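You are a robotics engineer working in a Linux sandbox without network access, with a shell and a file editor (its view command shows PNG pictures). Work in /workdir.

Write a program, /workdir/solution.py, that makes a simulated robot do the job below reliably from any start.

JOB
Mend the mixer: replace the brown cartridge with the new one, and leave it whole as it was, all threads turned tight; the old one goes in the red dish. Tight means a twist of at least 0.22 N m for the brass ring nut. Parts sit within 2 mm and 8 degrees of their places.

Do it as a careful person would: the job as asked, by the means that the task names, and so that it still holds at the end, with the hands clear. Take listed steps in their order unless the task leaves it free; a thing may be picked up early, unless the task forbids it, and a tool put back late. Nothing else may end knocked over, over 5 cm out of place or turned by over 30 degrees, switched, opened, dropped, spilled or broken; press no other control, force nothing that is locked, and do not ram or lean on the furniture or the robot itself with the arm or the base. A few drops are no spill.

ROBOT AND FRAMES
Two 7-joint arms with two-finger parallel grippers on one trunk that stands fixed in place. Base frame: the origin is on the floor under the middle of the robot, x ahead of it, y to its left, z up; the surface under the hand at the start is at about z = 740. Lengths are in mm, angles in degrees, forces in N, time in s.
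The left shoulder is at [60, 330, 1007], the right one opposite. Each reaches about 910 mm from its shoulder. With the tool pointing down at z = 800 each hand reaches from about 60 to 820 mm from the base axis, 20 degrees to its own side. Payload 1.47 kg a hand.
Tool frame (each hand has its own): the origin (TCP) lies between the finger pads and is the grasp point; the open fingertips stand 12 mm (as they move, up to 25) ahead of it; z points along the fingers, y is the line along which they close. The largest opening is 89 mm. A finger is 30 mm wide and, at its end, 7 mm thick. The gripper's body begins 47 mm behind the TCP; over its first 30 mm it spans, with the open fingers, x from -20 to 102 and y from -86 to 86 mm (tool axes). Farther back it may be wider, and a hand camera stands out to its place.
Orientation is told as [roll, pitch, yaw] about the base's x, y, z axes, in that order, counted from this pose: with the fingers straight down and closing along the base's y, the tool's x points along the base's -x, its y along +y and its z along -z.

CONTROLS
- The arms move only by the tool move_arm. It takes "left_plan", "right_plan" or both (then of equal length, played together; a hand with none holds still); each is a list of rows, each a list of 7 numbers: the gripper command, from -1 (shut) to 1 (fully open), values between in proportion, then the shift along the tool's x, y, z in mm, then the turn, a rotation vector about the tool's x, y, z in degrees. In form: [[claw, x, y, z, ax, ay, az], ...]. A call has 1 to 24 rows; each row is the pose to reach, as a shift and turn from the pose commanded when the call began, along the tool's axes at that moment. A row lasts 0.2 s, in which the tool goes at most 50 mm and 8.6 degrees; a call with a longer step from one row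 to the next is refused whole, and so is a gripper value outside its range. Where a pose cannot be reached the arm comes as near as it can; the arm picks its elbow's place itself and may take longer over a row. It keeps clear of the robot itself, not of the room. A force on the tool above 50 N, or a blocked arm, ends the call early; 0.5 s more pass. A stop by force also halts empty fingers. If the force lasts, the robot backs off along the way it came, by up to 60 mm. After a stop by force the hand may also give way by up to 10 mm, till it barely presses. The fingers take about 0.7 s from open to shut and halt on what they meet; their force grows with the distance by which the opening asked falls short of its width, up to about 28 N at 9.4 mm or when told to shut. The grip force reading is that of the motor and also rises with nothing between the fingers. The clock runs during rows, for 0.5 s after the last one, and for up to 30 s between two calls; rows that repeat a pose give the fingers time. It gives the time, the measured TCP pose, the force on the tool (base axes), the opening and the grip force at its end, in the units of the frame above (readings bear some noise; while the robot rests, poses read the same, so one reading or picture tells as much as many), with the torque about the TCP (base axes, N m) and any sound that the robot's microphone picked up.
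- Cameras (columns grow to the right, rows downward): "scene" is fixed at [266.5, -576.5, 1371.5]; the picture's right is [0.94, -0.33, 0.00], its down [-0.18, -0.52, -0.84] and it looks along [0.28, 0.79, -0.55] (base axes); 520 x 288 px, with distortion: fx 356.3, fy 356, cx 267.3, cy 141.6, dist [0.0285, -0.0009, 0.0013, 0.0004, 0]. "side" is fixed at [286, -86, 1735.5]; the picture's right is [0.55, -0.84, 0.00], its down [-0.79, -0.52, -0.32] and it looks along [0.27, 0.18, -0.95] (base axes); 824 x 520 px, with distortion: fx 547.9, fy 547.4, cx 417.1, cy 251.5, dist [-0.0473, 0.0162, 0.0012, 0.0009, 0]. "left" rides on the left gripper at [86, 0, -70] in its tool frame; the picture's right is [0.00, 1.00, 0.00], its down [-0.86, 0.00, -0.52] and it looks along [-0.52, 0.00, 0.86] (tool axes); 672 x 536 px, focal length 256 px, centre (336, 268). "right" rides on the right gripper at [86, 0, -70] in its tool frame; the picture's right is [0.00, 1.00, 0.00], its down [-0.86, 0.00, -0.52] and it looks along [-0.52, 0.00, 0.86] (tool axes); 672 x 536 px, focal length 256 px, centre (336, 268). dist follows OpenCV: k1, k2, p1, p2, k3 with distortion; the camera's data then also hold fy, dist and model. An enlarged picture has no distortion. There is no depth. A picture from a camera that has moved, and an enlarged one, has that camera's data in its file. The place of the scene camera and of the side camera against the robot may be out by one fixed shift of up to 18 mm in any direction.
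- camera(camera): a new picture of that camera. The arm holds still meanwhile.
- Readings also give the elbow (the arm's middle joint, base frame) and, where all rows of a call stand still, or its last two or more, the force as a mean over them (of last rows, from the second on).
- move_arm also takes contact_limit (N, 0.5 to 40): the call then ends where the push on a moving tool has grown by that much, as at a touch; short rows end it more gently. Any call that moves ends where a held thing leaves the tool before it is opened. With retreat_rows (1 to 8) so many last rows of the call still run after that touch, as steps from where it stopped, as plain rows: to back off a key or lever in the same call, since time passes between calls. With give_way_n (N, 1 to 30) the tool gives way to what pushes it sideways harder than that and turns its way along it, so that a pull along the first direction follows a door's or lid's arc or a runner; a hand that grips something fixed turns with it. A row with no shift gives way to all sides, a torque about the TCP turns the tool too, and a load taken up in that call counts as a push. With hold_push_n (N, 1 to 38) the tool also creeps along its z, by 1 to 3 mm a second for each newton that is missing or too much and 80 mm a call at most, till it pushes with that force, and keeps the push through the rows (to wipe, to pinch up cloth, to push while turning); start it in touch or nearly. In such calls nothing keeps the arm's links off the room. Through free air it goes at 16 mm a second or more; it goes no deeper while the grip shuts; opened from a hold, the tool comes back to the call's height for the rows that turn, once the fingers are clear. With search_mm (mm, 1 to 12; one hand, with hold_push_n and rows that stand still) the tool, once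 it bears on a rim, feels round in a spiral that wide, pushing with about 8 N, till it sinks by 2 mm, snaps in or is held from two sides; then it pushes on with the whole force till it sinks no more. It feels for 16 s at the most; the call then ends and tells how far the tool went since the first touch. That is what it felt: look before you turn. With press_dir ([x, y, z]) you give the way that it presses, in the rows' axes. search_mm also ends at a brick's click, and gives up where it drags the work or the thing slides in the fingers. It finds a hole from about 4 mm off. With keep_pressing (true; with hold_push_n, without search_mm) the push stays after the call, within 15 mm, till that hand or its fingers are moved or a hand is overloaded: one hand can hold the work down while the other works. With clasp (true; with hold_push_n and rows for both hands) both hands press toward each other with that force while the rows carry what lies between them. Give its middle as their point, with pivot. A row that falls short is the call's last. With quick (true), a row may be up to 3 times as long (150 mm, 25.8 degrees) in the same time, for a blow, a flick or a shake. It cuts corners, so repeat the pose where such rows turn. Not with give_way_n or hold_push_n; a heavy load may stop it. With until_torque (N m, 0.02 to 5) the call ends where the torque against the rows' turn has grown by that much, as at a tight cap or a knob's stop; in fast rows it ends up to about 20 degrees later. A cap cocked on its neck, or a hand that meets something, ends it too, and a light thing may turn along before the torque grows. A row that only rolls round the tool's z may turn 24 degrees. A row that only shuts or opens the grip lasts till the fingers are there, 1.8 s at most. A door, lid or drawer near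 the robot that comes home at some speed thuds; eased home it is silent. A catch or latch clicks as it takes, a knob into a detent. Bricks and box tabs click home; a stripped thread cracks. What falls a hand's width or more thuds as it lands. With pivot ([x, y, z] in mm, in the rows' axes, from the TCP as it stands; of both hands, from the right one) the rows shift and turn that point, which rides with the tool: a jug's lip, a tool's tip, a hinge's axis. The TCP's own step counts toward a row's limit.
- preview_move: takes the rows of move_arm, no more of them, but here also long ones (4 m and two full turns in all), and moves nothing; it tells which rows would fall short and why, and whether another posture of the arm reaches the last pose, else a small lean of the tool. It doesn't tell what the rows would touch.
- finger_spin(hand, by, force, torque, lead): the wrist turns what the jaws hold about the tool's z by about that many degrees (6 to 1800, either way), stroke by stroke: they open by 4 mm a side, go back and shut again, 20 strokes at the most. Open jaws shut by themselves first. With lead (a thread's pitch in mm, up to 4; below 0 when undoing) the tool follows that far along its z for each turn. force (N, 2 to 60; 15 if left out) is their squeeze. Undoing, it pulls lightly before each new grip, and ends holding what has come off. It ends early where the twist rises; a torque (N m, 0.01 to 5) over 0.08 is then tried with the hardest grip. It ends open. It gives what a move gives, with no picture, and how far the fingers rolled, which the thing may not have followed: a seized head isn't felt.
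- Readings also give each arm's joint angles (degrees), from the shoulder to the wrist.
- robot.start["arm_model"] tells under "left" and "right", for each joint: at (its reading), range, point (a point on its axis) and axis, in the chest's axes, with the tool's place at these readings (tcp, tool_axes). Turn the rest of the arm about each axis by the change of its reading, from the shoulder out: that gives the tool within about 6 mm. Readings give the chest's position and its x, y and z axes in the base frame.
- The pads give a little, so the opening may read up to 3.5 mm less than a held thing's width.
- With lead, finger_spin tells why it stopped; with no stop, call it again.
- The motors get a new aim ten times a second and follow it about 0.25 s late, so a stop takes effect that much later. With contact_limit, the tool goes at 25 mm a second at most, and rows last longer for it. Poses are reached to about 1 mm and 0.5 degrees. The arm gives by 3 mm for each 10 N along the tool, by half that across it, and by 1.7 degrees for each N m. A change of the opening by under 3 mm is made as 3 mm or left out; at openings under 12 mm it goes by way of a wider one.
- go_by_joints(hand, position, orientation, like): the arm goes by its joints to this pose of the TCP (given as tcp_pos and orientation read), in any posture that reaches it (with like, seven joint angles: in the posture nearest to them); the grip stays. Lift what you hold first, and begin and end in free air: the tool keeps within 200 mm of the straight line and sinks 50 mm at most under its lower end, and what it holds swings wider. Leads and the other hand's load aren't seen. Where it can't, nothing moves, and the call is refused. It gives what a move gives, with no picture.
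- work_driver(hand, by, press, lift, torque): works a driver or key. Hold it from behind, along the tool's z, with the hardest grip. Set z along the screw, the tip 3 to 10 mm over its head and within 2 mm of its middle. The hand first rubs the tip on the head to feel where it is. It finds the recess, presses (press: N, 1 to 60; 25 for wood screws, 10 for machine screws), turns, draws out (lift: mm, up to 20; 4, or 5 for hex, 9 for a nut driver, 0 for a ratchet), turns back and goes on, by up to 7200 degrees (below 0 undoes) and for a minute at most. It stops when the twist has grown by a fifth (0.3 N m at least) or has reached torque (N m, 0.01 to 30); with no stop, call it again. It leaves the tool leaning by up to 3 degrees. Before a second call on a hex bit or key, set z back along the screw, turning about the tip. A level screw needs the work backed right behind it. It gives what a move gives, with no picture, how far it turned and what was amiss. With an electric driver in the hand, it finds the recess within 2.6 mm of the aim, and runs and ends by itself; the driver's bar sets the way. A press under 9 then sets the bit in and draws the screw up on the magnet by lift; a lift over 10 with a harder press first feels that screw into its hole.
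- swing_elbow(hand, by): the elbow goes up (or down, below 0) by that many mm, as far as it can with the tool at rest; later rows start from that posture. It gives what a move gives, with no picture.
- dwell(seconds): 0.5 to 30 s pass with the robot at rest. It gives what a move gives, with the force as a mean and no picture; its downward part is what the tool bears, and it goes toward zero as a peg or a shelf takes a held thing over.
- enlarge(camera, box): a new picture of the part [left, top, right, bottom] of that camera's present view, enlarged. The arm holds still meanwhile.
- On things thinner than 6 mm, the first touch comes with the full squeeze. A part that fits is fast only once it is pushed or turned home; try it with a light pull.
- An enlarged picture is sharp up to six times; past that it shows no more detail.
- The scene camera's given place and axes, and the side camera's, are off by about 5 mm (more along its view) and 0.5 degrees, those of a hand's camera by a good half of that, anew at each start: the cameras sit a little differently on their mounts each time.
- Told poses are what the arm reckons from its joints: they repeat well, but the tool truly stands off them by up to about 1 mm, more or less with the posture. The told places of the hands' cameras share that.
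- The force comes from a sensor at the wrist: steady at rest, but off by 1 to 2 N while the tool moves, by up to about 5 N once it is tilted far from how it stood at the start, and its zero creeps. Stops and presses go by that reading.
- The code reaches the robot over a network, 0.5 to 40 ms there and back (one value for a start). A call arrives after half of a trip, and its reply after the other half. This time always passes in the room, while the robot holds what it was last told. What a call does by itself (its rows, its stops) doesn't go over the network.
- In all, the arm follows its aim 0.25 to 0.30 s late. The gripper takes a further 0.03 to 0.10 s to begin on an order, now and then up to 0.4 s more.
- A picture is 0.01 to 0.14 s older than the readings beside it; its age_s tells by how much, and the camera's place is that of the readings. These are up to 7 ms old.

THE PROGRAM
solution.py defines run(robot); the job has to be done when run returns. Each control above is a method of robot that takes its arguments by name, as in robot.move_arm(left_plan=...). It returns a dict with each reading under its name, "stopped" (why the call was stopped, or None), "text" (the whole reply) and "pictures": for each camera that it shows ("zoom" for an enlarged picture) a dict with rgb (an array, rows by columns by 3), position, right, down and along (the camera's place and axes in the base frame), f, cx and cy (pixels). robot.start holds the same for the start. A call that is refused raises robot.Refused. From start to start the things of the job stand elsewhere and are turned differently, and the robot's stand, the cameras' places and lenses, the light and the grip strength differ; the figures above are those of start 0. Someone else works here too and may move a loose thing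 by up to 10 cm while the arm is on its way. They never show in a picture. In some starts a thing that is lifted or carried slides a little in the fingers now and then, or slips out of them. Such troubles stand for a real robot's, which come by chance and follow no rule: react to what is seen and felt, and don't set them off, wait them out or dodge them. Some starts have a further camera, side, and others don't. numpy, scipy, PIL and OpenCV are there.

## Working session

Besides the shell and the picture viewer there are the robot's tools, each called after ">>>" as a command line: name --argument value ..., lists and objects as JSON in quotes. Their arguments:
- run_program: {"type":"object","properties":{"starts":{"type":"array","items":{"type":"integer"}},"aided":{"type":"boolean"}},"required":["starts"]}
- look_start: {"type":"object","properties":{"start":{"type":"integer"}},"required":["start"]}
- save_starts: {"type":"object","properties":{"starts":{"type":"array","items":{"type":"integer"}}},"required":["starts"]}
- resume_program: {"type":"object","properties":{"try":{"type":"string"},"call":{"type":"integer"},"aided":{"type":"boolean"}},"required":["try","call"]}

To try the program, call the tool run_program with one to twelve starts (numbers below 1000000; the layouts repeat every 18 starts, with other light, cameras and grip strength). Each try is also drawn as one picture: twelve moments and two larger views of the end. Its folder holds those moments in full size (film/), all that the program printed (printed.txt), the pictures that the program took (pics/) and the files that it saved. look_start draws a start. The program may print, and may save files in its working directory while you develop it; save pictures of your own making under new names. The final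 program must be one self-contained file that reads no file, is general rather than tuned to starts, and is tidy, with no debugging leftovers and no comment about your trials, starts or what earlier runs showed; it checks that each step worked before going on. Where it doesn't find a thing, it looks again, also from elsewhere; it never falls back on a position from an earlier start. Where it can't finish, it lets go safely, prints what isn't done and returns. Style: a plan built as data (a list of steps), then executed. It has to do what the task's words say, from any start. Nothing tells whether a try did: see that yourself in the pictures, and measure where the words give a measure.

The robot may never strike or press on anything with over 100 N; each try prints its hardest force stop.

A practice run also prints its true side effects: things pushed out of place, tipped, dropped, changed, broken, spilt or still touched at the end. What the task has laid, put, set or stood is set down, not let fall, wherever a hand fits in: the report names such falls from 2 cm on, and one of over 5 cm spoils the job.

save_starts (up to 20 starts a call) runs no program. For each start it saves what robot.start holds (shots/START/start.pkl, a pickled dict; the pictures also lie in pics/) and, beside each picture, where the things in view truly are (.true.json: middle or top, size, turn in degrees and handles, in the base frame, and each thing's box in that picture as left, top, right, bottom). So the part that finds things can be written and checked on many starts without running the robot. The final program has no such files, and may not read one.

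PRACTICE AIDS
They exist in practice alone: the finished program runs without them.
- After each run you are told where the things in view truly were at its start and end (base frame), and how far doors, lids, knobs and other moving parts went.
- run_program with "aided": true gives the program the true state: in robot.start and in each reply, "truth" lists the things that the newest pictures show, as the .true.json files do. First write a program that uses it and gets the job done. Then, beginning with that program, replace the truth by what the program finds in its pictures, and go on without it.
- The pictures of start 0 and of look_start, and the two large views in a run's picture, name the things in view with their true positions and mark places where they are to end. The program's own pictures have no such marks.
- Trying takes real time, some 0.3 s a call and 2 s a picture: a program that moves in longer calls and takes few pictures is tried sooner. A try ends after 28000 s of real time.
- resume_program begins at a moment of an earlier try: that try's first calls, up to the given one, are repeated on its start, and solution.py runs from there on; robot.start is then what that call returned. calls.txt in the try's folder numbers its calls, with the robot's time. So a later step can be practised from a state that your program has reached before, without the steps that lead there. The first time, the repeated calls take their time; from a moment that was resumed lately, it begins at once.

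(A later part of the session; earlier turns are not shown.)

```bash
cd /workdir; cat src/d_find.py src/e_arm.py src/f_room.py
```

```text
# ---------------------------------------------------------------- finding things in a view
# Each finder gives a score and a pose.

CERTAIN = 0.72            # the score that leaves no doubt,
SURE = 0.55               # the score that a thing needs when it is searched for,
LIKELY = 0.47             # and when it is seen where it is expected


def redness(rgb):
    return (rgb[..., 0] - np.maximum(rgb[..., 1], rgb[..., 2])) / (rgb.sum(-1) + 40)


def blueness(rgb):
    return (rgb[..., 1] + rgb[..., 2] - 2 * rgb[..., 0]) / (rgb.sum(-1) + 40)


def best(hits):
    return max(hits, key=lambda hit: hit[0], default=(0.0, None))


def flat_shifts(half, step):
    return grid(span(half, step), span(half, step), [0])


def patches(view, mask, z, least):
    """Level frames on the mask's patches of at least that area, long side along x, largest first."""
    mask = cv2.morphologyEx(mask.astype(np.uint8), cv2.MORPH_OPEN, np.ones((3, 3), np.uint8))
    found = []
    for outline in cv2.findContours(mask, cv2.RETR_EXTERNAL, cv2.CHAIN_APPROX_NONE)[0]:
        points = view.on_plane(outline[:, 0], z)[:, :2].astype(np.float32)
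        middle, (length, width), angle = cv2.minAreaRect(points)
        if least < cv2.contourArea(points) and max(length, width) < 700 and np.abs(points).max() < 1300:
            found.append((cv2.contourArea(points), pose((*middle, z), angle + 90 * (width > length))))
    return [frame for _, frame in sorted(found, key=lambda patch: -patch[0])]


def find_flat(view, shape, guess, reach, turn):
    """A large level thing within reach and turn of the guess."""
    frame = guess
    for half, step, sweep, twist in ((reach, 4, turn, 3), (4, 1, 3, 1)):
        frames = [frame @ pose(yaw=yaw) for yaw in span(sweep, twist)]
        frame = view.scan(shape, frames, flat_shifts(half, step), step)[0][1]
    frame = view.refine(shape, frame, (5, 5, 0.01, 0.01, 0.01, 5))
    return float(view.scores(shape, frame, np.zeros((1, 3)), 1.5)[0]), frame


def find_board(view):
    rgb = cv2.GaussianBlur(view.rgb, (0, 0), 1.5)
    hits = []
    for patch in patches(view, (blueness(rgb) > 0.12) & (rgb[..., 2] > rgb[..., 0] * 1.25), BOARD, 12000)[:3]:
        facing = wrap(heading(patch) + 90, 180) + 180
        hits.append(find_flat(view, BOARD_TOP, pose(place_of(patch), facing), 180, 9))
    return best(hits)


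def find_dish(view, board):
    red = redness(cv2.GaussianBlur(view.rgb, (0, 0), 1.5))
    reds = view.masked(np.interp(red, [0.11, 0.19], [0, 1]))
    hits = []
    for patch in patches(view, red > 0.17, BOARD + 15, 700)[:3]:
        x, y, _ = place_of(inverse(board) @ patch)
        guess = pose((*patch[:2, 3], BOARD if abs(x) < 110 and abs(y) < 275 else TABLE), heading(patch))
        score, frame = find_flat(reds, DISH, guess, 48, 90)
        if np.median(redness(view.colours(apply(frame, grid([-40, 0, 40], [-32, 32], [12]))))) > 0.06:
            hits.append((score, frame))
    return best(hits)


def has_its_colours(view, part, frame, spots=BODY_SPOTS):
    if part.kind is LEVER_KIND:
        red, blue = blueness(view.colours(apply(frame, DOTS)))
        return blue - red > 0.08
    if part.kind is CARTRIDGE_KIND:
        return (np.percentile(blueness(view.colours(apply(frame, spots))), 70) > 0.2) == part.blue
    return True


def turned_to_key(view, frame):
    """Of the turns at which a cartridge's square stem looks about the same, the one with the red key at x."""
    def evidence(turned):
        spots = apply(turned, KEY_SPOTS)
        shown = view.shows(spots) & CARTRIDGE.shows(KEY_SPOTS, apply(inverse(turned), place_of(view.camera)))
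        if not shown.any():
            return 0.06
        return np.percentile(redness(view.colours(spots[shown])), 75) - max(body, 0) + 0.04 * (shown.sum() < 3)

    body = np.median(redness(view.colours(apply(frame, SHOULDER_SPOTS))))
    return max((frame @ pose(yaw=yaw + off) for off in (0, -12, 12) for yaw in (0, 90, 180, 270)), key=evidence)


def best_spin(view, shape, frame, half):
    frames = [frame @ pose(yaw=yaw) for yaw in span(half, 3)]
    return view.scan(shape, frames, flat_shifts(2, 0.7), 0.7)[0][1]


def find_part(view, part, guess):
    """A part close to the guess, and in the same attitude."""
    kind, how = part.kind.seen_as(guess), attitude(guess)
    slack = (5, 5, 0.2, 0.1, 0.1, 5 if how == LYING else 0.001)
    frames = [kind.footing(guess) @ kind.resting(how)]
    if how == LYING:
        middle = pose((0, 0, 0.4 * kind.height))
        frames = [moved(frames[0] @ middle, turn=(0, 0, yaw)) @ inverse(middle) for yaw in span(15, 3)]
    frame = view.refine(kind.rough, view.scan(kind.rough, frames, flat_shifts(9, 1), 1)[0][1], slack)
    if kind is CARTRIDGE_KIND:
        frame = turned_to_key(view, best_spin(view, STEM, frame, 45))
    if kind.period:
        frame = best_spin(view, kind.shape, frame, 24 if kind is CARTRIDGE_KIND else kind.period / 2)
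        frame = view.refine(kind.shape, frame, slack[:5] + (5,))
    return view.score(kind.shape, frame) * has_its_colours(view, part, frame), frame


def find_seated(view, shape, guess, period, rise=0.0, reach=7):
    """A shape on the tap's axis."""
    frames = [guess @ pose(yaw=yaw) for yaw in span(min(period / 2, 15), 3)]
    shifts = grid(span(reach, 1), span(reach, 1), span(rise, 1))
    fits = [view.refine(shape, frame, (5, 5, 0.1 + rise, 0.05, 0.05, 5 if period else 0.001))
            for _, frame in view.scan(shape, frames, shifts, 1)[:2]]
    return best((view.score(shape, fit), fit) for fit in fits)


def find_on_tap(view, part, tap):
    """The part that is uppermost on the tap, or the bare mouth."""
    if part is None:
        return find_seated(view, MOUTH, tap, 0)
    kind = part.kind
    shape = NECK if kind is CARTRIDGE_KIND else kind.shape
    score, frame = find_seated(view, shape, part.pose, kind.period, 4 if kind is NUT_KIND else 0)
    return score * has_its_colours(view, part, frame, NECK_SPOTS), frame


def find_in_hand(view, kind, expected):
    """A held part, given where it would be had it not slid."""
    axes = view.tool[:3, :3]
    middle = (0, 0, kind.height * 0.75)
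    for swing, spin, slide in ((12, 12, 8), (28, 42, 14)):
        frames = [moved(expected @ pose(yaw=yaw), turn=axes[:, 1] * pitch)
                  for yaw in span(min(spin, kind.period / 2), 6) for pitch in span(swing, 4)]
        frames = [moved(frame, apply(expected, middle) - apply(frame, middle)) for frame in frames]
        shifts = grid(span(slide, 1), span(1, 1), span(slide, 1)) @ axes.T
        fits = [view.refine(kind.shape, frame, (5, 1, 5, 1, 5, 5 if kind.period else 0.001), axes)
                for _, frame in view.scan(kind.shape, frames, shifts, 1)[:4]]
        score, frame = best((view.score(kind.shape, fit), fit) for fit in fits)
        if score > SURE:
            break
    return score, frame


def candidates(view, part, how, around, room):
    """Likely poses of a part in this attitude, within a hand's length of a place and where no other thing is."""
    kind, hits = part.kind, []
    yaws = range(0, 360, 15) if how == LYING else [heading(room.tap)]
    stances = [pose(yaw=yaw) @ kind.centred(how) for yaw in yaws]
    shape, shifts = kind.seen_as(stances[0]).rough, flat_shifts(30, 2)
    for cell in flat_shifts(180, 60) + around * (1, 1, 0):
        floors = np.stack([room.floor(cell + shifts + margin) for margin in level(np.arange(0, 360, 90), 7)])
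        for z in np.unique(floors):
            middles = cell + shifts + (0, 0, z + apply(stances[0], (0, 0, kind.height / 2))[2])
            vacant = (floors == z).any(0) & room.vacant(middles, part) & view.shows(middles)
            for stance in stances:
                frame, open_ = moved(stance, cell + (0, 0, z)), vacant
                if kind is CARTRIDGE_KIND:
                    tint = blueness(view.colours(apply(frame, SHOULDER_SPOTS[::2]) + shifts[:, None]))
                    open_ = vacant & ((tint > 0.3 if part.blue else tint < -0.1).sum(1) >= 2)
                if open_.any():
                    hits += view.scan(shape, [frame], shifts[open_], 2, wary=True)
    chosen = []
    for score, frame in sorted(hits, key=lambda hit: -hit[0]):
        if score > 0.22 and len(chosen) < 5 and all(differ(frame, other, 8, 20) for other in chosen):
            chosen.append(frame)
    return chosen


# ---------------------------------------------------------------- the arms

UPPER_ARM, FOREARM = 299.0, 350.0
WRIST_BEHIND, WRIST_ASIDE = 247.0, 76.0
WRIST_ZERO = -176.0       # the last joint's angle when the camera is on the elbow's side
BERTH = 200.0             # how far a hand keeps from where the other one rests,
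CRUISE = 980.0            # and the height at which it passes under it
ELBOW_UP = [0, -40, 0, 130, 0, 90, WRIST_ZERO + 30]
BODY_BOXES = [((-22, -88, -77), (104, 88, -47)), ((-45, -70, -130), (104, 70, -100)),
              ((-50, -50, -300), (50, 50, -160))]


def unit(vectors):
    return vectors / (np.linalg.norm(vectors, axis=-1, keepdims=True) + 1e-9)


def lean_of(tools):
    return np.degrees(np.arccos(np.clip(-tools[..., 2, 2], -1, 1)))


def hand_points(*openings):
    """Points that fill the hand at these openings, in the tool frame."""
    boxes = [(box, 17) for opening in openings for box in hand_boxes(opening)[1:]]
    boxes += zip(BODY_BOXES, (26, 38, 50))
    return np.vstack([grid(*(np.linspace(a, b, math.ceil((b - a) / spacing) + 1) for a, b in zip(*box)))
                      for box, spacing in boxes])


def hand_corners(opening):
    return np.vstack([grid(*zip(*box)) for box in hand_boxes(opening)[1:] + BODY_BOXES])


def part_points(kind):
    return np.vstack([level(np.arange(0, 360, 45), radius) + (x, 0, z) for x0, x1, radius, z0, z1 in kind.bulk
                      for x in np.arange(x0, x1 + 1, 25) for z in (z0, z1)])


class Arm:
    """One arm with its gripper and its camera."""

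    def __init__(self, robot, side):
        self.robot, self.side = robot, side
        self.sign = 1 if side == 'left' else -1
        self.shoulder = np.add(robot.start['chest position'], (60, 330 * self.sign, 0))
        self.full_stretch = UPPER_ARM + FOREARM - 11
        self.reading = robot.start
        self.aim = self.tool
        self.claw = 1.0
        self.mount = CAMERA_MOUNT
        self.heard = ''
        self.held = None      # the part that it carries,
        self.hold = None      # that part's pose in the tool frame,
        self.model = None     # what it is recognised by,
        self.width = 0.0      # and its width between the jaws
        self.rest = self.upright(self.shoulder + (270, 0, 90), 30)

    @property
    def tool(self):
        roll, pitch, yaw = self.reading[self.side + '_orientation']
        return tool_pose(self.reading[self.side + '_tcp_pos'], yaw, pitch, roll)

    @property
    def opening(self):
        return self.reading[self.side + '_width']

    @property
    def push(self):
        return self.reading[self.side + '_ft_force'][2]

    @property
    def twist(self):
        return self.reading[self.side + '_ft_torque'][2]

    @property
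    def wrist(self):
        return self.reading[self.side + '_joint angles'][6] - WRIST_ZERO

    def bearing(self, place):
        return np.degrees(np.arctan2(place[1] - self.shoulder[1], place[0] - self.shoulder[0]))

    def upright(self, place, wrist):
        """The hand pointing straight down at this place, with the wrist turned that far."""
        return tool_pose(place, self.bearing(place) + self.sign * wrist)

    def posture(self, tools):
        """For poses of the hand: the arm's stretch, the wrist's turn and the wrist's bend."""
        shoulder = np.einsum('...ji,...j->...i', tools[..., :3, :3], self.shoulder - tools[..., :3, 3])
        aside = unit(shoulder * (1, 1, 0))
        line = shoulder - aside * WRIST_ASIDE + (0, 0, WRIST_BEHIND)
        stretch, line, up = np.linalg.norm(line, axis=-1), unit(line), tools[..., 2, :3]
        up = unit(up - line * (up * line).sum(-1, keepdims=True))
        cos = np.clip((FOREARM ** 2 + stretch ** 2 - UPPER_ARM ** 2) / (2 * FOREARM * stretch), -1, 1)[..., None]
        elbow = line * cos + up * np.sqrt(1 - cos ** 2)
        wrist = np.degrees(self.sign * np.arctan2(elbow[..., 1], elbow[..., 0])) % 360
        return stretch, wrist, np.degrees(np.arctan2((elbow * aside).sum(-1), -elbow[..., 2]))

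    def strain(self, tools, leeway=0.0):
        """How awkward the poses are for the arm; infinite where they are out of its reach."""
        stretch, wrist, bend = self.posture(tools)
        other = place_of(self.rest)[:2] * (1, -1)
        berth = [np.linalg.norm(tools[..., :2, 3] - back * tools[..., :2, 2] - other, axis=-1) - BERTH
                 for back in (0, WRIST_BEHIND)]
        slack = np.minimum.reduce([self.full_stretch - stretch, 165 - np.abs(wrist - 180), bend - 38, 165 - bend, *berth])
        return np.where(slack >= -leeway, lean_of(tools) + np.maximum(14 - slack, 0), np.inf)

    def within_reach(self, tool):
        """The pose, leaned outward about the TCP if it is too far off as it is."""
        outward = level(self.bearing(place_of(tool)) - 90)
        leaned = (moved(tool, turn=outward * lean) for lean in range(12))
        return next((other for other in leaned if self.posture(other)[0] <= self.full_stretch + 3), tool)

    def winding(self, tools):
        """About the yaw of the poses, counted along the wrist's range."""
        return self.bearing(tools[..., :3, 3].T) + self.sign * self.posture(tools)[1]

    def stance(self, tool, wrist=None):
        """A pose as six numbers: place, lean, and a yaw that is counted along the wrist's range."""
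        lean = unit(np.cross((0, 0, -1), tool[:3, 2])) * lean_of(tool)
        wrist = self.posture(tool)[1] if wrist is None else wrist
        about = self.bearing(place_of(tool)) + self.sign * wrist
        return np.r_[place_of(tool), lean[:2], about + wrap(tool_angles(moved(tool, turn=-lean))[0] - about)]

    def sweep(self, start, end, step, turn):
        """Poses from one stance to another, drawn in where they would be out of reach."""
        change = end - start
        swing = np.linalg.norm(change[3:5]) + abs(change[5])
        count = math.ceil(max(np.linalg.norm(change[:3]) / step, swing / turn, 1))
        poses = []
        for stance in np.linspace(start, end, count + 1)[1:]:
            tool = moved(tool_pose(stance[:3], stance[5]), turn=(*stance[3:5], 0))
            excess = max(self.posture(tool)[0] - self.full_stretch - 4, 0)
            poses.append(moved(tool, level(self.bearing(stance), -1.15 * excess)))
        return poses

    def unfold(self):
        """Go to rest with the elbow straight up: from that posture the arm reaches all round."""
        self.reading = self.robot.go_by_joints(hand=self.side, position=place_of(self.rest).tolist(),
                                               orientation=tool_angles(self.rest)[::-1].tolist(), like=ELBOW_UP)
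        self.aim = self.tool

    def play(self, poses, **limits):
        """Go through the poses; tells why the arm stopped early, if it did."""
        while poses:
            rows = []
            for change in inverse(self.aim) @ np.array(poses[:24]):
                turn = Rotation.from_matrix(change[:3, :3]).as_rotvec(degrees=True)
                if np.linalg.norm(turn) > 150 and rows:
                    break
                rows.append([self.claw, *place_of(change).round(3).tolist(), *turn.round(3).tolist()])
            self.reading = self.robot.move_arm(**{self.side + '_plan': rows}, **limits)
            self.heard += str(self.reading.get('heard') or '')
            if self.reading['stopped']:
                self.aim = self.tool
                return self.reading['stopped']
            self.aim, poses = poses[len(rows) - 1], poses[len(rows):]
        return None

    def line(self, goal, step=30.0):
        return self.play(straight(self.aim, goal, step))

    def touch(self, goal, force, step):
        """Go slowly toward the goal; tells whether something stopped the hand on the way."""
        return self.play(straight(self.aim, goal, step, 3), contact_limit=force) is not None

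    def roll(self, angle, rise, step, **limits):
        """Turn about the upright through the TCP; tells why it stopped early, if it did."""
        shares = np.linspace(0, 1, math.ceil(abs(angle) / step + 1e-6) + 1)[1:]
        return self.play([moved(self.aim, (0, 0, rise * share), (0, 0, angle * share)) for share in shares], **limits)

    def settle(self, goal, within=0.7):
        """Take out what the readings show to be left of the way to the goal."""
        for _ in range(3):
            if not differ(self.tool, goal, within, 0.6):
                break
            self.aim = self.tool
            self.line(goal)

    def grip(self, opening):
        self.claw = float(np.clip(2 * opening / MAX_OPENING - 1, -1, 1))
        self.play([self.aim] * 2)

    def holds(self):
        return abs(self.opening - self.width) < 4

    def view(self, picture):
        return View(picture, self.tool, self.mount, self.opening)

    def look(self):
        return self.view(self.robot.camera(camera=self.side)['pictures'][self.side])

    def look_closely(self, point, radius):
        """An enlarged picture of what lies within the radius of a point."""
        whole = self.view(self.robot.start['pictures'][self.side])
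        half = np.clip(radius * whole.scale(point), 45, 260) * np.array([1.25, 1])
        middle = np.clip(whole.project(point), half, whole.size - half)
        box = np.r_[middle - half, middle + half].round().astype(int).tolist()
        return self.view(self.robot.enlarge(camera=self.side, box=box)['pictures']['zoom'])


# ---------------------------------------------------------------- the room

@dataclass
class Prism:
    """A rounded rectangle that is solid from the floor up to its top."""
    frame: np.ndarray
    x0: float
    x1: float
    half_width: float
    radius: float
    top: float

    def aside(self, points):
        x, y, _ = np.moveaxis(apply(inverse(self.frame), points), -1, 0)
        along, across = np.maximum(self.x0 - x, x - self.x1), np.abs(y) - self.half_width
        return np.hypot(np.maximum(along, 0), np.maximum(across, 0)) - self.radius

    def gap(self, points):
        return np.maximum(self.aside(points), points[..., 2] - self.top)


def carried(frames, points):
    """The points in the room for each of the frames that they ride on."""
    return np.einsum('nij,pj->npi', frames[:, :3, :3], points) + frames[:, None, :3, 3]


class Room:
    """Where the things are."""

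    def __init__(self):
        self.board = self.tap = self.dish = None
        self.parts = {'lever': Part('lever', LEVER_KIND),
                      'dome': Part('dome', DOME_KIND),
                      'nut': Part('ring nut', NUT_KIND),
                      'old': Part('old cartridge', CARTRIDGE_KIND),
                      'new': Part('new cartridge', CARTRIDGE_KIND, blue=True)}

    def over_tap(self, frame):
        return frame is not None and apart(frame, self.tap) < 6 and attitude(frame) == STANDING

    def stack(self):
        """The parts on the tap, from the bottom up."""
        return sorted((part for part in self.parts.values() if self.over_tap(part.pose)),
                      key=lambda part: part.kind.seat)

    def move_tap(self, frame):
        for part in self.stack():
            part.pose = frame @ inverse(self.tap) @ part.pose
        self.tap = frame

    def in_dish(self, part):
        if part.pose is None:
            return False
        x, y, _ = apply(inverse(self.dish) @ part.pose, (0, 0, 20))
        return abs(x) < 34 and abs(y) < 24

    def surfaces(self):
        """What a part can stand on, from the bottom up."""
        found = [Prism(self.board, -105, 105, 270, 0, BOARD), Prism(self.tap, -60, 100, 60, 0, BLOCK_TOP)]
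        if self.dish is not None:
            found.insert(1, Prism(self.dish, -50, 50, 40, 0, self.dish[2, 3] + DISH_FLOOR - BOARD))
        return found

    def floor(self, points):
        heights = np.full(np.shape(points)[:-1], TABLE)
        for surface in self.surfaces():
            heights = np.where(surface.aside(points) <= 0, surface.top, heights)
        return heights

    def floor_gap(self, points):
        """How far the points are from the table, the other surfaces and the tap's rim."""
        gaps = [surface.gap(points) for surface in self.surfaces() + [Prism(self.tap, 0, 0, 0, 25, RIM)]]
        return np.minimum.reduce(gaps + [points[..., 2] - TABLE]) - 0.5

    def things(self, without, at_tap):
        found = [Prism(self.tap, 20, 105, 0, 14, RIM - 15), Prism(self.tap, -60, 100, 60, 0, BLOCK_TOP - 5)]
        if not at_tap:
            found.append(Prism(self.tap, 0, 0, 0, 26, RIM))
        if self.dish is not None:
            for yaw, half, out in ((0, 54, 44), (90, 44, 54), (180, 54, 44), (270, 44, 54)):
                wall = self.dish @ pose(yaw=yaw) @ pose((0, out, 0))
                found.append(Prism(wall, -half, half, 0, 1, self.dish[2, 3] + 22))
        for part in self.parts.values():
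            if part is without or part.pose is None or at_tap and self.over_tap(part.pose):
                continue
            foot = part.kind.footing(part.pose)
            for x0, x1, radius, z0, z1 in part.kind.bulk:
                if attitude(part.pose) == LYING:
                    found.append(Prism(foot, z0 + 8, z1 - 8, 0, radius + 2, part.pose[2, 3] + radius))
                else:
                    found.append(Prism(foot, x0, x1, 0, radius, foot[2, 3] + z1))
        return found

    def vacant(self, points, without):
        return np.all([thing.gap(points) > 5 for thing in self.things(without, False)], axis=0)

    def leaflet_gap(self, points):
        """The leaflet leans back; it stands behind the board and behind every loose part."""
        back = inverse(self.tap)
        foot = min([-150] + [apply(back @ part.pose, part_points(part.kind))[:, 0].min()
                             for part in self.parts.values() if part.pose is not None])
        return (apply(back, points)[..., 0] - foot) * 0.87 + (points[..., 2] - TABLE) * 0.5

    def thing_gap(self, points, without=None, at_tap=False):
        """How far the points are from everything that must not be touched, less a margin."""
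        gaps = [thing.gap(points) for thing in self.things(without, at_tap)]
        return np.minimum.reduce(gaps + [self.leaflet_gap(points)]) - 5

    def gaps(self, tools, points, without=None):
        """The room that is left round points that ride on the hand, for each of its poses."""
        points = carried(np.array(tools), points)
        return np.minimum(self.floor_gap(points), self.thing_gap(points, without)).min(-1)

    def free_spots(self, part, frames):
        """The frames at which the part would be clear of the rest, as (cost, frame), best first."""
        frames = np.array(frames)
        gaps = self.thing_gap(carried(frames, part_points(part.kind)) * (1, 1, 0) + (0, 0, BOARD), part).min(-1)
        spots = [(max(45 - gap, 0) + 0.05 * apart(frame, self.tap), frame)
                 for gap, frame in zip(gaps, frames) if gap > 10]
        return sorted(spots, key=lambda spot: spot[0])
```

```bash
cd /workdir; cat src/g1_scout.py
```

```text
# ---------------------------------------------------------------- moving and looking

SPREAD = 22.0             # how much wider than a part the jaws open,
NARROW_SPREAD = 9.0       # and how much where other things stand close by
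LIFT = 35.0               # how high a part is lifted off the table before it is carried
DOT_VIEWS = [((0, 0, 83), 25), ((0, 0, 83), 115), ((0, 0, 83), 205), ((0, 0, 83), 295),
             ((-60, 40, 123), 205), ((-60, 40, 123), 115)]


def fit_mount(sightings, dots):
    """The camera's pose on the hand and the dots' places that agree best with the dots' pixels."""
    def misses(values):
        found = []
        for view, pixels in sightings:
            view.mount = moved(CAMERA_MOUNT, values[:3], values[3:6])
            found.append((view.project(dots + np.c_[values[6:].reshape(2, 2), (0, 0)]) - pixels) / view.scale(dots[0]))
        return np.r_[np.ravel(found) / 0.2, values[:3] / 2.5, values[3:6] / 0.3]

    fit = least_squares(misses, np.zeros(10), loss='soft_l1', f_scale=2)
    return moved(CAMERA_MOUNT, fit.x[:3], fit.x[3:6]), fit.x[6:].reshape(2, 2).mean(0), np.abs(fit.fun).max()


class Scout:
    """Brings the hands where they are wanted and finds things with their cameras."""

    def __init__(self, robot):
        self.robot = robot
        self.left, self.right = self.arms = Arm(robot, 'left'), Arm(robot, 'right')
        self.active = self.left
        self.room = Room()

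    def bulk(self, arm, *openings):
        points = hand_points(arm.opening, *openings)
        return np.vstack([points, apply(arm.hold, part_points(arm.held.kind))]) if arm.held else points

    def route(self, arm, goal, points):
        """The corners of the lowest way up, across and down that is clear of everything."""
        start, end = arm.stance(arm.aim, arm.wrist), arm.stance(goal)
        if self.room.tap is None:
            return [start, end]
        least = self.room.gaps([arm.aim, goal], points, arm.held).min()
        ways = []
        lowest = np.median([start[2], end[2], CRUISE]) if max(start[2], end[2]) > CRUISE else max(start[2], end[2])
        for height, inward in itertools.product(lowest + np.arange(0, 200, 20), (0, 90)):
            up, down = (np.r_[stance[:2], height, stance[3:]] for stance in (start, end))
            middle = (up + down) / 2
            middle[:3] -= level(arm.bearing(middle), inward)
            corners = [start, up, middle, down, end]
            gaps = [self.room.gaps([arm.aim] * (leg == 0) + arm.sweep(*corners[leg:leg + 2], 12, 6), points, arm.held)
                    for leg in range(4)]
            across = min(gaps[1].min(), gaps[2].min())
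            ways.append((min(across - 10, min(gaps[0].min(), gaps[3].min()) - min(least, 0) + 2), corners))
            if ways[-1][0] >= 0:
                break
        spare, corners = best(ways)
        if spare < -10:
            raise Trouble('there is no clear way for the hand')
        return corners

    def travel(self, arm, goal, opening=None):
        """Go to the goal through free air; the other hand makes room first."""
        other = self.right if arm is self.left else self.left
        if goal is not arm.rest and apart(other.aim, other.rest) > 20:
            self.travel(other, other.rest)
        self.active = arm
        corners = self.route(arm, goal, self.bulk(arm, opening or arm.opening))
        if opening:
            arm.claw = 2 * opening / MAX_OPENING - 1
        legs = [arm.sweep(start, end, 36, 7.5) for start, end in zip(corners, corners[1:])
                if np.abs(end - start).max() > 0.05]
        stopped = arm.play([tool for leg in legs for tool in leg + leg[-1:]] or [goal])
        self.check_hold(arm)
        if stopped:
            raise Trouble(f'the {arm.side} hand was stopped on its way')
        if differ(arm.tool, goal, 2.5, 1.2):
            arm.settle(goal)
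        if differ(arm.tool, goal, 3, 2):
            arm.aim, arm.full_stretch = arm.tool, arm.full_stretch - 3
            if goal is not arm.rest:
                self.travel(arm, arm.rest)
                arm.unfold()
            raise Trouble(f'the {arm.side} hand fell short')

    def check_hold(self, arm):
        """Notice a part that has left the fingers."""
        if arm.held and not arm.holds():
            arm.grip(0)
            if arm.opening < 5:
                part, arm.held = arm.held, None
                part.last_place = place_of(arm.tool @ arm.hold)
                raise Trouble(f'the {part.name} slipped out of the fingers')

    def lookout(self, point, wrist):
        """An arm, and a pose from which its camera sees the point past the fingers."""
        points = hand_points(MAX_OPENING)
        for arm in self.arms:
            outward = level(arm.bearing(point) - 90)
            tools = [moved(arm.upright(point, wrist), turn=outward * lean) @ pose((0, 0, -distance))
                     for lean in range(0, 41, 8) for distance in (190, 230)]
            for tool, strain, gap in zip(tools, arm.strain(np.array(tools)), self.room.gaps(tools, points)):
                if np.isfinite(strain) and gap > 15:
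                    return arm, tool
        return None

    def overviews(self, places):
        """Arms that look at the places, each from several sides in turn, nearest guesses first."""
        sides = (30, 120, 300, 210)
        order = sorted(itertools.product(range(len(places)), range(len(sides))), key=sum)
        for place, side in order:
            point = np.r_[places[place][:2], BOARD + 20]
            found = self.lookout(point, sides[side])
            if found:
                self.travel(*found, MAX_OPENING)
                yield found[0], point

    def round_the_tap(self):
        return list(apply(self.room.tap, [(-20, 160, 0), (20, -160, 0), (140, 0, 0), (0, 320, 0)]))

    def find_work(self):
        """Find the board, and on it the tap."""
        views = [arm.view(self.robot.start['pictures'][arm.side]) for arm in self.arms]
        score, board = best(find_board(view) for view in views)
        for arm in (self.right, self.left):
            arm.unfold()
        for place in ((450, 150, 1130), (450, -50, 1130), (450, 350, 1130), (600, 150, 1080)):
            if score > SURE:
                break
            self.travel(self.left, self.left.upright(place, 25))
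            score, board = find_board(self.left.look())
        if score < SURE:
            raise Trouble('the work board is not to be seen')
        room = self.room
        room.board, room.tap = board, board @ pose((-22, 0, RIM - BOARD))
        for key in ('lever', 'dome', 'nut', 'old'):
            room.parts[key].pose = raised(room.tap, room.parts[key].kind.seat)
        self.find_tap()

    def find_tap(self):
        """Find the tap's block from some way off."""
        for arm, _ in self.overviews([place_of(self.room.tap)]):
            score, frame = find_flat(arm.look(), BLOCK, self.room.tap, 120, 24)
            if score > 0.65:
                return self.room.move_tap(frame)
        raise Trouble('the tap is not to be seen')

    def hover(self, shift, wrist):
        """Hold the open left hand at this shift from the tap's mouth."""
        arm = self.left
        self.travel(arm, arm.within_reach(arm.upright(place_of(self.room.tap) + shift, wrist)), MAX_OPENING)

    def calibrate(self):
        """Measure how the left camera sits on its hand, from several views of the lever's dots."""
        arm, room, lever = self.left, self.room, self.room.parts['lever']
        sightings = []
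        for shift, wrist in DOT_VIEWS:
            self.hover(shift, wrist)
            view = arm.look_closely(apply(lever.pose, (0, 0, 26)), 36)
            score, frame = find_seated(view, LEVER, lever.pose, 360, rise=4, reach=12)
            if score > SURE:
                frame = view.refine(DOT_RINGS, frame, (5, 5, 0.01, 0.01, 0.01, 5), reaches=(1, 0.7, 0.5, 0.5))
                sightings.append((view, view.project(apply(frame, DOTS))))
                arm.mount, shift, worst = fit_mount(sightings, apply(lever.pose, DOTS))
                room.move_tap(moved(room.tap, (*shift, 0)))
        if len(sightings) < 4 or worst > 4:
            self.find_tap()
            raise Trouble('the views of the lever do not agree')

    def inspect_tap(self):
        """Measure the tap and the part that is uppermost on it, from above and with an empty hand."""
        arm, room = self.left, self.room
        top = room.stack()[-1] if room.stack() else None
        for wrist in (25, 25, 115, 205):
            self.hover((0, 0, 83), wrist)
            score, block = find_flat(arm.look(), BLOCK, room.tap, 12, 6)
            if score < SURE:
                self.find_tap()
                continue
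            room.move_tap(block)
            view = arm.look_closely(place_of(room.tap) + (0, 0, 28 if top else 0), 38)
            score, frame = find_on_tap(view, top, room.tap)
            if score > 0.6 and apart(frame, arm.tool) < 5:
                room.move_tap(pose((*frame[:2, 3], RIM), heading(block)))
                if top:
                    top.pose = frame
                return view
        if top:
            top.pose, top.last_place = None, place_of(room.tap)
        raise Trouble(f'the {top.name if top else "mouth"} is not seen in its place on the tap')

    def see(self, arm, part, guess):
        """A close look for a part at a guessed pose, or for a ring the other way round; gives a score and a pose."""
        view = arm.look_closely(apply(guess, (0, 0, part.kind.height / 2)), 52)
        hits = [find_part(view, part, guess)]
        if hits[0][0] < CERTAIN and part.kind.attitudes > UPSIDE_DOWN:
            hits.append(find_part(view, part, guess @ part.kind.resting(UPSIDE_DOWN)))
        return best(hits)

    def confirm(self, arm, part):
        """Whether the part is about where it should be; if not, it counts as missing."""
        score, frame = self.see(arm, part, part.pose)
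        part.last_place, part.pose = place_of(part.pose), frame if score > LIKELY else None
        return score > LIKELY

    def locate(self, part):
        """Search for the part if it is missing."""
        room = self.room
        if part.pose is not None:
            return
        places = self.round_the_tap()
        if part.last_place is not None:
            places.insert(0, part.last_place)
            if apart(pose(part.last_place), room.tap) < 40 and self.fell_on_tap(part):
                return
        for arm, point in self.overviews(places):
            score, frame = self.search(arm, part, point)
            if SURE < score <= CERTAIN:
                looks = itertools.islice(self.overviews([place_of(frame) + (70, 0, 0), place_of(frame)]), 3)
                hits = [self.see(other, part, frame) for other, _ in looks]
                score, frame = best(hits) if hits and np.mean([hit[0] for hit in hits]) > LIKELY else (0, None)
            if score > SURE:
                part.pose = frame
                return
        raise Trouble(f'the {part.name} is not to be seen')

    def search(self, arm, part, point):
        """The best match for the part round the point that the arm looks at."""
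        view, hits = arm.look(), []
        for how in (STANDING, LYING)[:part.kind.attitudes]:
            for guess in candidates(view, part, how, point, self.room):
                hits.append(self.see(arm, part, guess))
                if hits[-1][0] > CERTAIN:
                    return hits[-1]
        return best(hits)

    def fell_on_tap(self, part):
        part.pose = raised(self.room.tap, part.kind.rest)
        try:
            self.inspect_tap()
        except Trouble:
            part.pose = None
        return part.pose is not None

    def see_dish(self, arm):
        score, frame = find_dish(arm.look(), self.room.board)
        if score > SURE:
            self.room.dish = frame
        return score > SURE

    def locate_dish(self):
        last = [] if self.room.dish is None else [place_of(self.room.dish)]
        if not any(self.see_dish(arm) for arm, _ in self.overviews(last + self.round_the_tap())):
            raise Trouble('the red dish is not to be seen')
```

```bash
cd /workdir; cat src/g2_hand.py
```

```text
# ---------------------------------------------------------------- taking and setting down

def lying_grips(kind):
    """Widths and fingertip frames for a lying part: round its body, or clear of its foot so as to stand it up."""
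    for lean, roll in itertools.product(span(57, 3), span(24, 6)):
        (cos, sin, _), (upright, aslant, _) = level(lean), level(abs(roll))
        for width, gap in ((kind.width, 3.5), (2 * kind.radius, 3.5), (2 * kind.radius, 10)):
            corner = (kind.radius - gap - (width / 2 + 12) * aslant) / upright
            depth = corner - 15 * abs(sin)
            along = kind.lowest + 1 + 15 * cos if width == kind.width else kind.bulk[0][4] / 2 - depth * sin / cos
            if corner > 4 and (lean >= 0 or width > kind.width):
                for spin in (0, 180):
                    yield width, pose((0, 0, kind.radius), roll=roll) @ pose((along, 0, -depth), pitch=lean), spin


def standing_grips(kind, least):
    for lean, spin in itertools.product(span(32 if kind is CARTRIDGE_KIND else 24, 4), kind.spins):
        height = max(kind.tips, kind.lowest + 15 * abs(math.sin(math.radians(lean))), least)
        yield kind.width, pose((0, 0, height), spin, lean), 180


def slanting_grips(kind):
    """Grips with one corner of the fingertips at the foot of a ring's wall, from which it can be tipped over."""
    for lean, spin, camera in itertools.product(range(33, 58, 3), kind.spins, (0, 180)):
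        yield kind.width, pose((0, 0, kind.lowest + 1), spin, lean) @ pose((-15, 0, 0)), camera


def grasps(kind, frame):
    """The ways to take a part: for each width between the jaws, the hand's poses over the part's footing."""
    if attitude(frame) == LYING:
        grips = lying_grips(kind)
    elif attitude(frame) == UPSIDE_DOWN:
        grips = itertools.chain(standing_grips(kind, 0), slanting_grips(kind))
    else:
        grips = standing_grips(kind, RIM + 2.5 - frame[2, 3] if kind is NUT_KIND and frame[2, 3] > RIM - 20 else 0)
    found = {}
    for width, tips, spin in grips:
        found.setdefault(width, []).append(tips @ tool_pose((0, 0, fingertip(width)), spin))
    return {width: np.array(ways) for width, ways in found.items()}


@dataclass
class Move:
    cost: float
    arm: Arm
    width: float
    hold: np.ndarray
    target: np.ndarray
    spread: float = SPREAD


class Handler(Scout):
    """Takes parts and sets them down.  Targets are lists of (cost, pose of the part)."""

    def strain(self, arm, tools, leeway=0.0):
        """The arm's strain in these poses and a little above them."""
        worst = np.maximum(arm.strain(tools, leeway), arm.strain(raised(tools, 50), leeway))
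        return worst + 0.02 * arm.posture(tools)[1]

    def crowding(self, tools, part, width, at, spread=SPREAD):
        """How tight it is for the hand to take or leave the part; infinite where it does not fit."""
        points = carried(tools, hand_points(width, width + spread))
        gap = self.room.thing_gap(points, part, self.room.over_tap(at)).min(-1)
        fits = (gap >= -2) & (self.room.floor_gap(points).min(-1) >= 0)
        return np.where(fits, np.interp(gap, [-2, 3, 15], [40, 12, 0]) + SPREAD - spread, np.inf)

    def easiest(self, arm, part, width, starts, holds, costs, targets, leeway=0.0):
        """The move that brings the part from one of the hand's starts to a target with the least effort."""
        if not len(holds) or not targets:
            return None
        frames = np.array([frame for _, frame in targets])
        tools = (frames[None] @ inverse(holds)[:, None]).reshape(-1, 4, 4)
        costs = np.add.outer(costs, [cost for cost, _ in targets]).ravel() + self.strain(arm, tools, leeway)
        costs += 0.1 * np.abs(arm.winding(tools) - np.repeat(arm.winding(starts), len(frames)))
        lowest = (tools[:, 2, :3] @ hand_corners(width).T).min(1) + tools[:, 2, 3] + leeway
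        costs[lowest < np.tile(self.room.floor(frames[:, :3, 3]), len(holds))] = np.inf
        order, move = np.argsort(costs), None
        for batch in np.array_split(order[:2400], 60):
            if not len(batch) or costs[batch[0]] >= (move.cost if move else np.inf):
                break
            total = costs[batch] + self.crowding(raised(tools[batch], leeway), part, width, frames[0])
            if total.min() < (move.cost if move else np.inf):
                hold, target = divmod(batch[total.argmin()], len(frames))
                move = Move(total.min(), arm, width, holds[hold], frames[target])
        return move

    def choose(self, part, targets):
        """The easiest way to bring the part to a target in one go; only the left hand works on the tap."""
        room, moves = self.room, []
        on_tap = room.over_tap(part.pose) or any(room.over_tap(frame) for _, frame in targets)
        if on_tap and attitude(part.pose) != STANDING:
            return None
        choices = grasps(part.kind, part.pose).items()
        for arm, (width, ways) in itertools.product(self.arms[:1 if on_tap else 2], choices):
            tools = part.kind.footing(part.pose) @ ways
            tools = tools[np.isfinite(self.strain(arm, tools))]
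            for spread in (SPREAD, NARROW_SPREAD):
                costs = self.strain(arm, tools) + self.crowding(tools, part, width, part.pose, spread)
                starts, costs = tools[np.isfinite(costs)], costs[np.isfinite(costs)] + 10 * (arm is self.right)
                move = self.easiest(arm, part, width, starts, inverse(starts) @ part.pose, costs, targets)
                if move:
                    moves.append(replace(move, spread=spread))
        return min(moves, key=lambda move: move.cost, default=None)

    def best_target(self, arm, targets):
        """The easiest move to a target for the part as it is held now."""
        return self.easiest(arm, arm.held, arm.width, arm.tool[None], arm.hold[None], [0], targets, leeway=3.5)

    def board_places(self):
        return apply(self.room.board, grid(span(75, 25), span(237.5, 25), [0]))

    def parking(self, part):
        """Targets on the board where the left hand can take the part again from straight above."""
        places = [place for place in self.board_places()
                  if np.isfinite(self.strain(self.left, self.left.upright(place + (0, 0, 65), 180)))]
        if part.kind is LEVER_KIND:
            frames = [pose(place, yaw) for place in places for yaw in range(0, 360, 15)]
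            return self.room.free_spots(part, frames)[:300]
        spots = self.room.free_spots(part, [pose(place) for place in places])[:16]
        return [(cost, frame @ pose(yaw=yaw)) for cost, frame in spots for yaw in range(0, 360, 20)]

    def as_held(self, arm):
        """Targets on the board for the held part, turned just as it is."""
        frame = arm.tool @ arm.hold
        frame = moved(frame, (*-frame[:2, 3], -apply(arm.tool, self.bulk(arm))[:, 2].min()))
        spots = self.room.free_spots(arm.held, [moved(frame, place) for place in self.board_places()])
        return [(cost + 200, spot) for cost, spot in spots]

    def turning_places(self, part, how):
        """Targets on the board, in this attitude, where the part can be taken so as to tip it up."""
        kind, room = part.kind, self.room
        centred = kind.centred(how)
        frames = [pose(place, yaw) @ centred for place in self.board_places()[::3]
                  for yaw in (range(0, 360, 20) if how == LYING else [0])]
        frames = [frame for frame in frames if (room.floor(apply(frame, [(0, 0, -8), (0, 0, 38)])) == BOARD).all()]
        ways = grasps(kind, centred)[kind.width]
        ways = ways[(lean_of(ways) > 42) & (np.abs(ways[:, 2, 1]) < 0.01)]
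        targets = []
        for cost, frame in room.free_spots(part, frames)[:150]:
            tools = kind.footing(frame) @ ways
            tools = tools[np.isfinite(self.strain(self.left, tools))]
            effort = self.strain(self.left, tools) + self.crowding(tools, part, kind.width, frame)
            if np.isfinite(effort).any() and differ(frame, part.pose, 20, 15):
                targets.append((cost + effort.min(), frame))
        if attitude(part.pose) == LYING:
            return targets
        return [(cost, frame @ pose(yaw=spin)) for cost, frame in sorted(targets, key=lambda target: target[0])[:16]
                for spin in kind.spins]

    def stopovers(self, part):
        """What can be moved where to make the part easier to take: the part itself, or its neighbours."""
        yield part, self.parking(part)
        for how in range(LYING, attitude(part.pose) + 1):
            yield part, self.turning_places(part, how)
        loose = [other for other in self.room.parts.values() if other is not part and other.pose is not None
                 and not self.room.over_tap(other.pose) and apart(other.pose, part.pose) < 130]
        for other in sorted(loose, key=lambda other: apart(other.pose, part.pose)):
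            yield other, [place for place in self.parking(other) if apart(place[1], other.pose) > 40]

    def make_ready(self, part, targets):
        """Rearrange things until one move can bring the part to a target; gives that move."""
        for _ in range(6):
            self.locate(part)
            move = self.choose(part, targets(part))
            if move:
                return move
            for thing, places in self.stopovers(part):
                move = self.choose(thing, places)
                if move:
                    break
            else:
                raise Trouble(f'no hand can get at the {part.name}')
            if self.pick(thing, move):
                self.put(move.arm, lambda _: places)
            self.locate(thing)
        raise Trouble(f'the {part.name} cannot be brought into a good position')

    def fetch(self, part, targets):
        """Take the part so that it can go to one of its targets; gives the arm that holds it."""
        for _ in range(5):
            move = self.make_ready(part, targets)
            if self.pick(part, move):
                return move.arm
        raise Trouble(f'the {part.name} does not keep its place')

    def pick(self, part, move):
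        """Take and lift the part; False if it turns out not to be where it was thought to be."""
        arm, kind, room = move.arm, part.kind, self.room
        on_tap, thought = room.over_tap(part.pose), part.pose
        rise = self.rise(part)

        def grasp():
            return part.pose @ inverse(move.hold)

        def as_thought():
            return self.confirm(arm, part) and not differ(thought, part.pose, 8, 9)

        if on_tap:
            self.inspect_tap()
        self.travel(arm, raised(grasp(), rise), move.width + move.spread)
        if not on_tap and not as_thought():
            return False
        arm.settle(raised(grasp(), rise), 1.2)
        if arm.touch(grasp(), 5, 5) or not on_tap and not as_thought():
            arm.line(raised(arm.aim, rise))
            return False
        arm.settle(grasp())
        self.take_hold(arm, part, move.width)
        if on_tap and kind is NUT_KIND:
            self.unscrew(part)
        self.lift(arm, part, RIM + kind.clear + 8 - part.pose[2, 3] if on_tap else LIFT)
        return True

    def take_hold(self, arm, part, width):
        arm.width = width
        arm.grip(0)
        if not arm.holds():
            self.let_go(arm, part)
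            raise Trouble(f'the jaws missed the {part.name}')

    def rise(self, part):
        """How far over its grasp the hand is clear of the part."""
        if self.room.over_tap(part.pose):
            return RIM + 58 - max(part.pose[2, 3] + part.kind.tips, RIM + 2.5)
        return 13 + 2 * part.kind.radius if attitude(part.pose) == LYING else 14 + part.kind.height - part.kind.tips

    def lift(self, arm, part, height):
        arm.model = part.kind.seen_as(part.pose)
        arm.held, arm.hold, part.pose = part, inverse(arm.tool) @ part.pose, None
        top = arm.within_reach(raised(arm.aim, height))
        for _ in range(4):
            stopped = arm.touch(top, part.kind.pull, 4)
            self.check_hold(arm)
            if not stopped:
                return self.look_in_hand(arm)
        self.release(arm)
        raise Trouble(f'the {part.name} does not come free')

    def look_in_hand(self, arm):
        """See how the part sits in the fingers; tells whether it was seen."""
        expected = arm.tool @ arm.hold
        view = arm.look_closely(apply(expected, (0, 0, arm.model.height * 0.6)), 45)
        score, frame = find_in_hand(view, arm.model, expected)
        if score > LIKELY:
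            arm.hold = inverse(arm.tool) @ frame
        return score > LIKELY

    def lower(self, arm, tool, enough):
        """Lower the held part until it bears; gives the height by which it stays over the tool pose."""
        for _ in range(6):
            before = arm.tool[2, 3]
            arm.touch(raised(arm.aim, tool[2, 3] - 11 - arm.aim[2, 3]), 3, 2.5)
            self.check_hold(arm)
            short = arm.tool[2, 3] - tool[2, 3]
            if short < enough or before - arm.tool[2, 3] < 0.7:
                break
        return short

    def let_go(self, arm, part):
        arm.grip(arm.width + SPREAD)
        arm.aim = arm.tool
        arm.line(arm.within_reach(raised(arm.aim, self.rise(part))), 20)

    def release(self, arm, frame=None):
        part, arm.held = arm.held, None
        part.pose = arm.tool @ arm.hold if frame is None else frame
        self.let_go(arm, part)

    def put(self, arm, targets, watch=lambda arm: None):
        """Set the held part down at the easiest of its targets; watch looks at the place on arrival."""
        part, refused, target = arm.held, [], None
        for _ in range(6):
            places = [place for place in targets(part) if all(apart(place[1], other) > 30 for other in refused)]
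            near = [place for place in places if target is not None and not differ(place[1], target, 6, 10)]
            move = self.best_target(arm, near)
            if move:
                tool = move.target @ inverse(arm.hold)
                arm.line(raised(tool, LIFT))
                if -10.5 < self.lower(arm, tool, 4) < 4:
                    self.release(arm, move.target)
                    return self.confirm(arm, part)
                arm.line(raised(tool, LIFT), 10)
                refused.append(target)
                continue
            move = self.best_target(arm, places)
            if not move:
                break
            target = move.target
            self.travel(arm, raised(target @ inverse(arm.hold), LIFT))
            self.look_in_hand(arm)
            watch(arm)
        raise Trouble(f'the {part.name} cannot be set down where it should go')

    def nut_grasp(self, nut, wrist):
        """The left hand on two opposite corners of the nut, with the wrist turned about that far."""
        tips = max(nut.pose[2, 3] + nut.kind.tips, RIM + 2.5)
        tool = self.left.upright((*nut.pose[:2, 3], tips + fingertip(nut.kind.width)), wrist)
        return moved(tool, turn=(0, 0, wrap(heading(nut.pose) - heading(tool), nut.kind.period)))

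    def regrip_nut(self, nut, wrist):
        """Open, turn the wrist back and shut again; gives the twist that is read with open jaws."""
        arm, goal = self.left, self.nut_grasp(nut, wrist)
        start, end = arm.stance(arm.aim, arm.wrist), arm.stance(goal)
        arm.grip(nut.kind.width + 14)
        arm.roll(end[5] - start[5], goal[2, 3] - arm.aim[2, 3], 20)
        arm.line(goal)
        arm.settle(goal)
        idle = arm.twist
        self.take_hold(arm, nut, nut.kind.width)
        return idle

    def turn_nut(self, nut, angle, step, **limits):
        """Turn the nut counter-clockwise, following its thread; tells why the turn stopped early, if it did."""
        arm, before = self.left, heading(self.left.tool)
        stopped = arm.roll(angle, THREAD_PITCH * angle / 360, step, **limits)
        turned = angle / 2 + wrap(heading(arm.tool) - before - angle / 2)
        height = np.clip(nut.pose[2, 3] + THREAD_PITCH * turned / 360, RIM + nut.kind.seat, RIM + nut.kind.rest)
        nut.pose = pose((*nut.pose[:2, 3], height), heading(nut.pose) + turned)
        return stopped

    def unscrew(self, nut):
        """Turn the nut, stroke by stroke, until it follows a light pull."""
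        arm = self.left
        for _ in range(8):
            if nut.pose[2, 3] > RIM + nut.kind.rest - 1.5:
                low, before = arm.aim, arm.tool[2, 3]
                arm.line(raised(low, 3.5))
                if arm.tool[2, 3] - before > 2.1:
                    nut.pose = raised(nut.pose, arm.tool[2, 3] - before)
                    return
                arm.line(low)
            self.regrip_nut(nut, 30)
            self.turn_nut(nut, 20, 5)
            self.turn_nut(nut, 280, 14)
        self.let_go(arm, nut)
        raise Trouble(f'the {nut.name} does not come off its thread')
```

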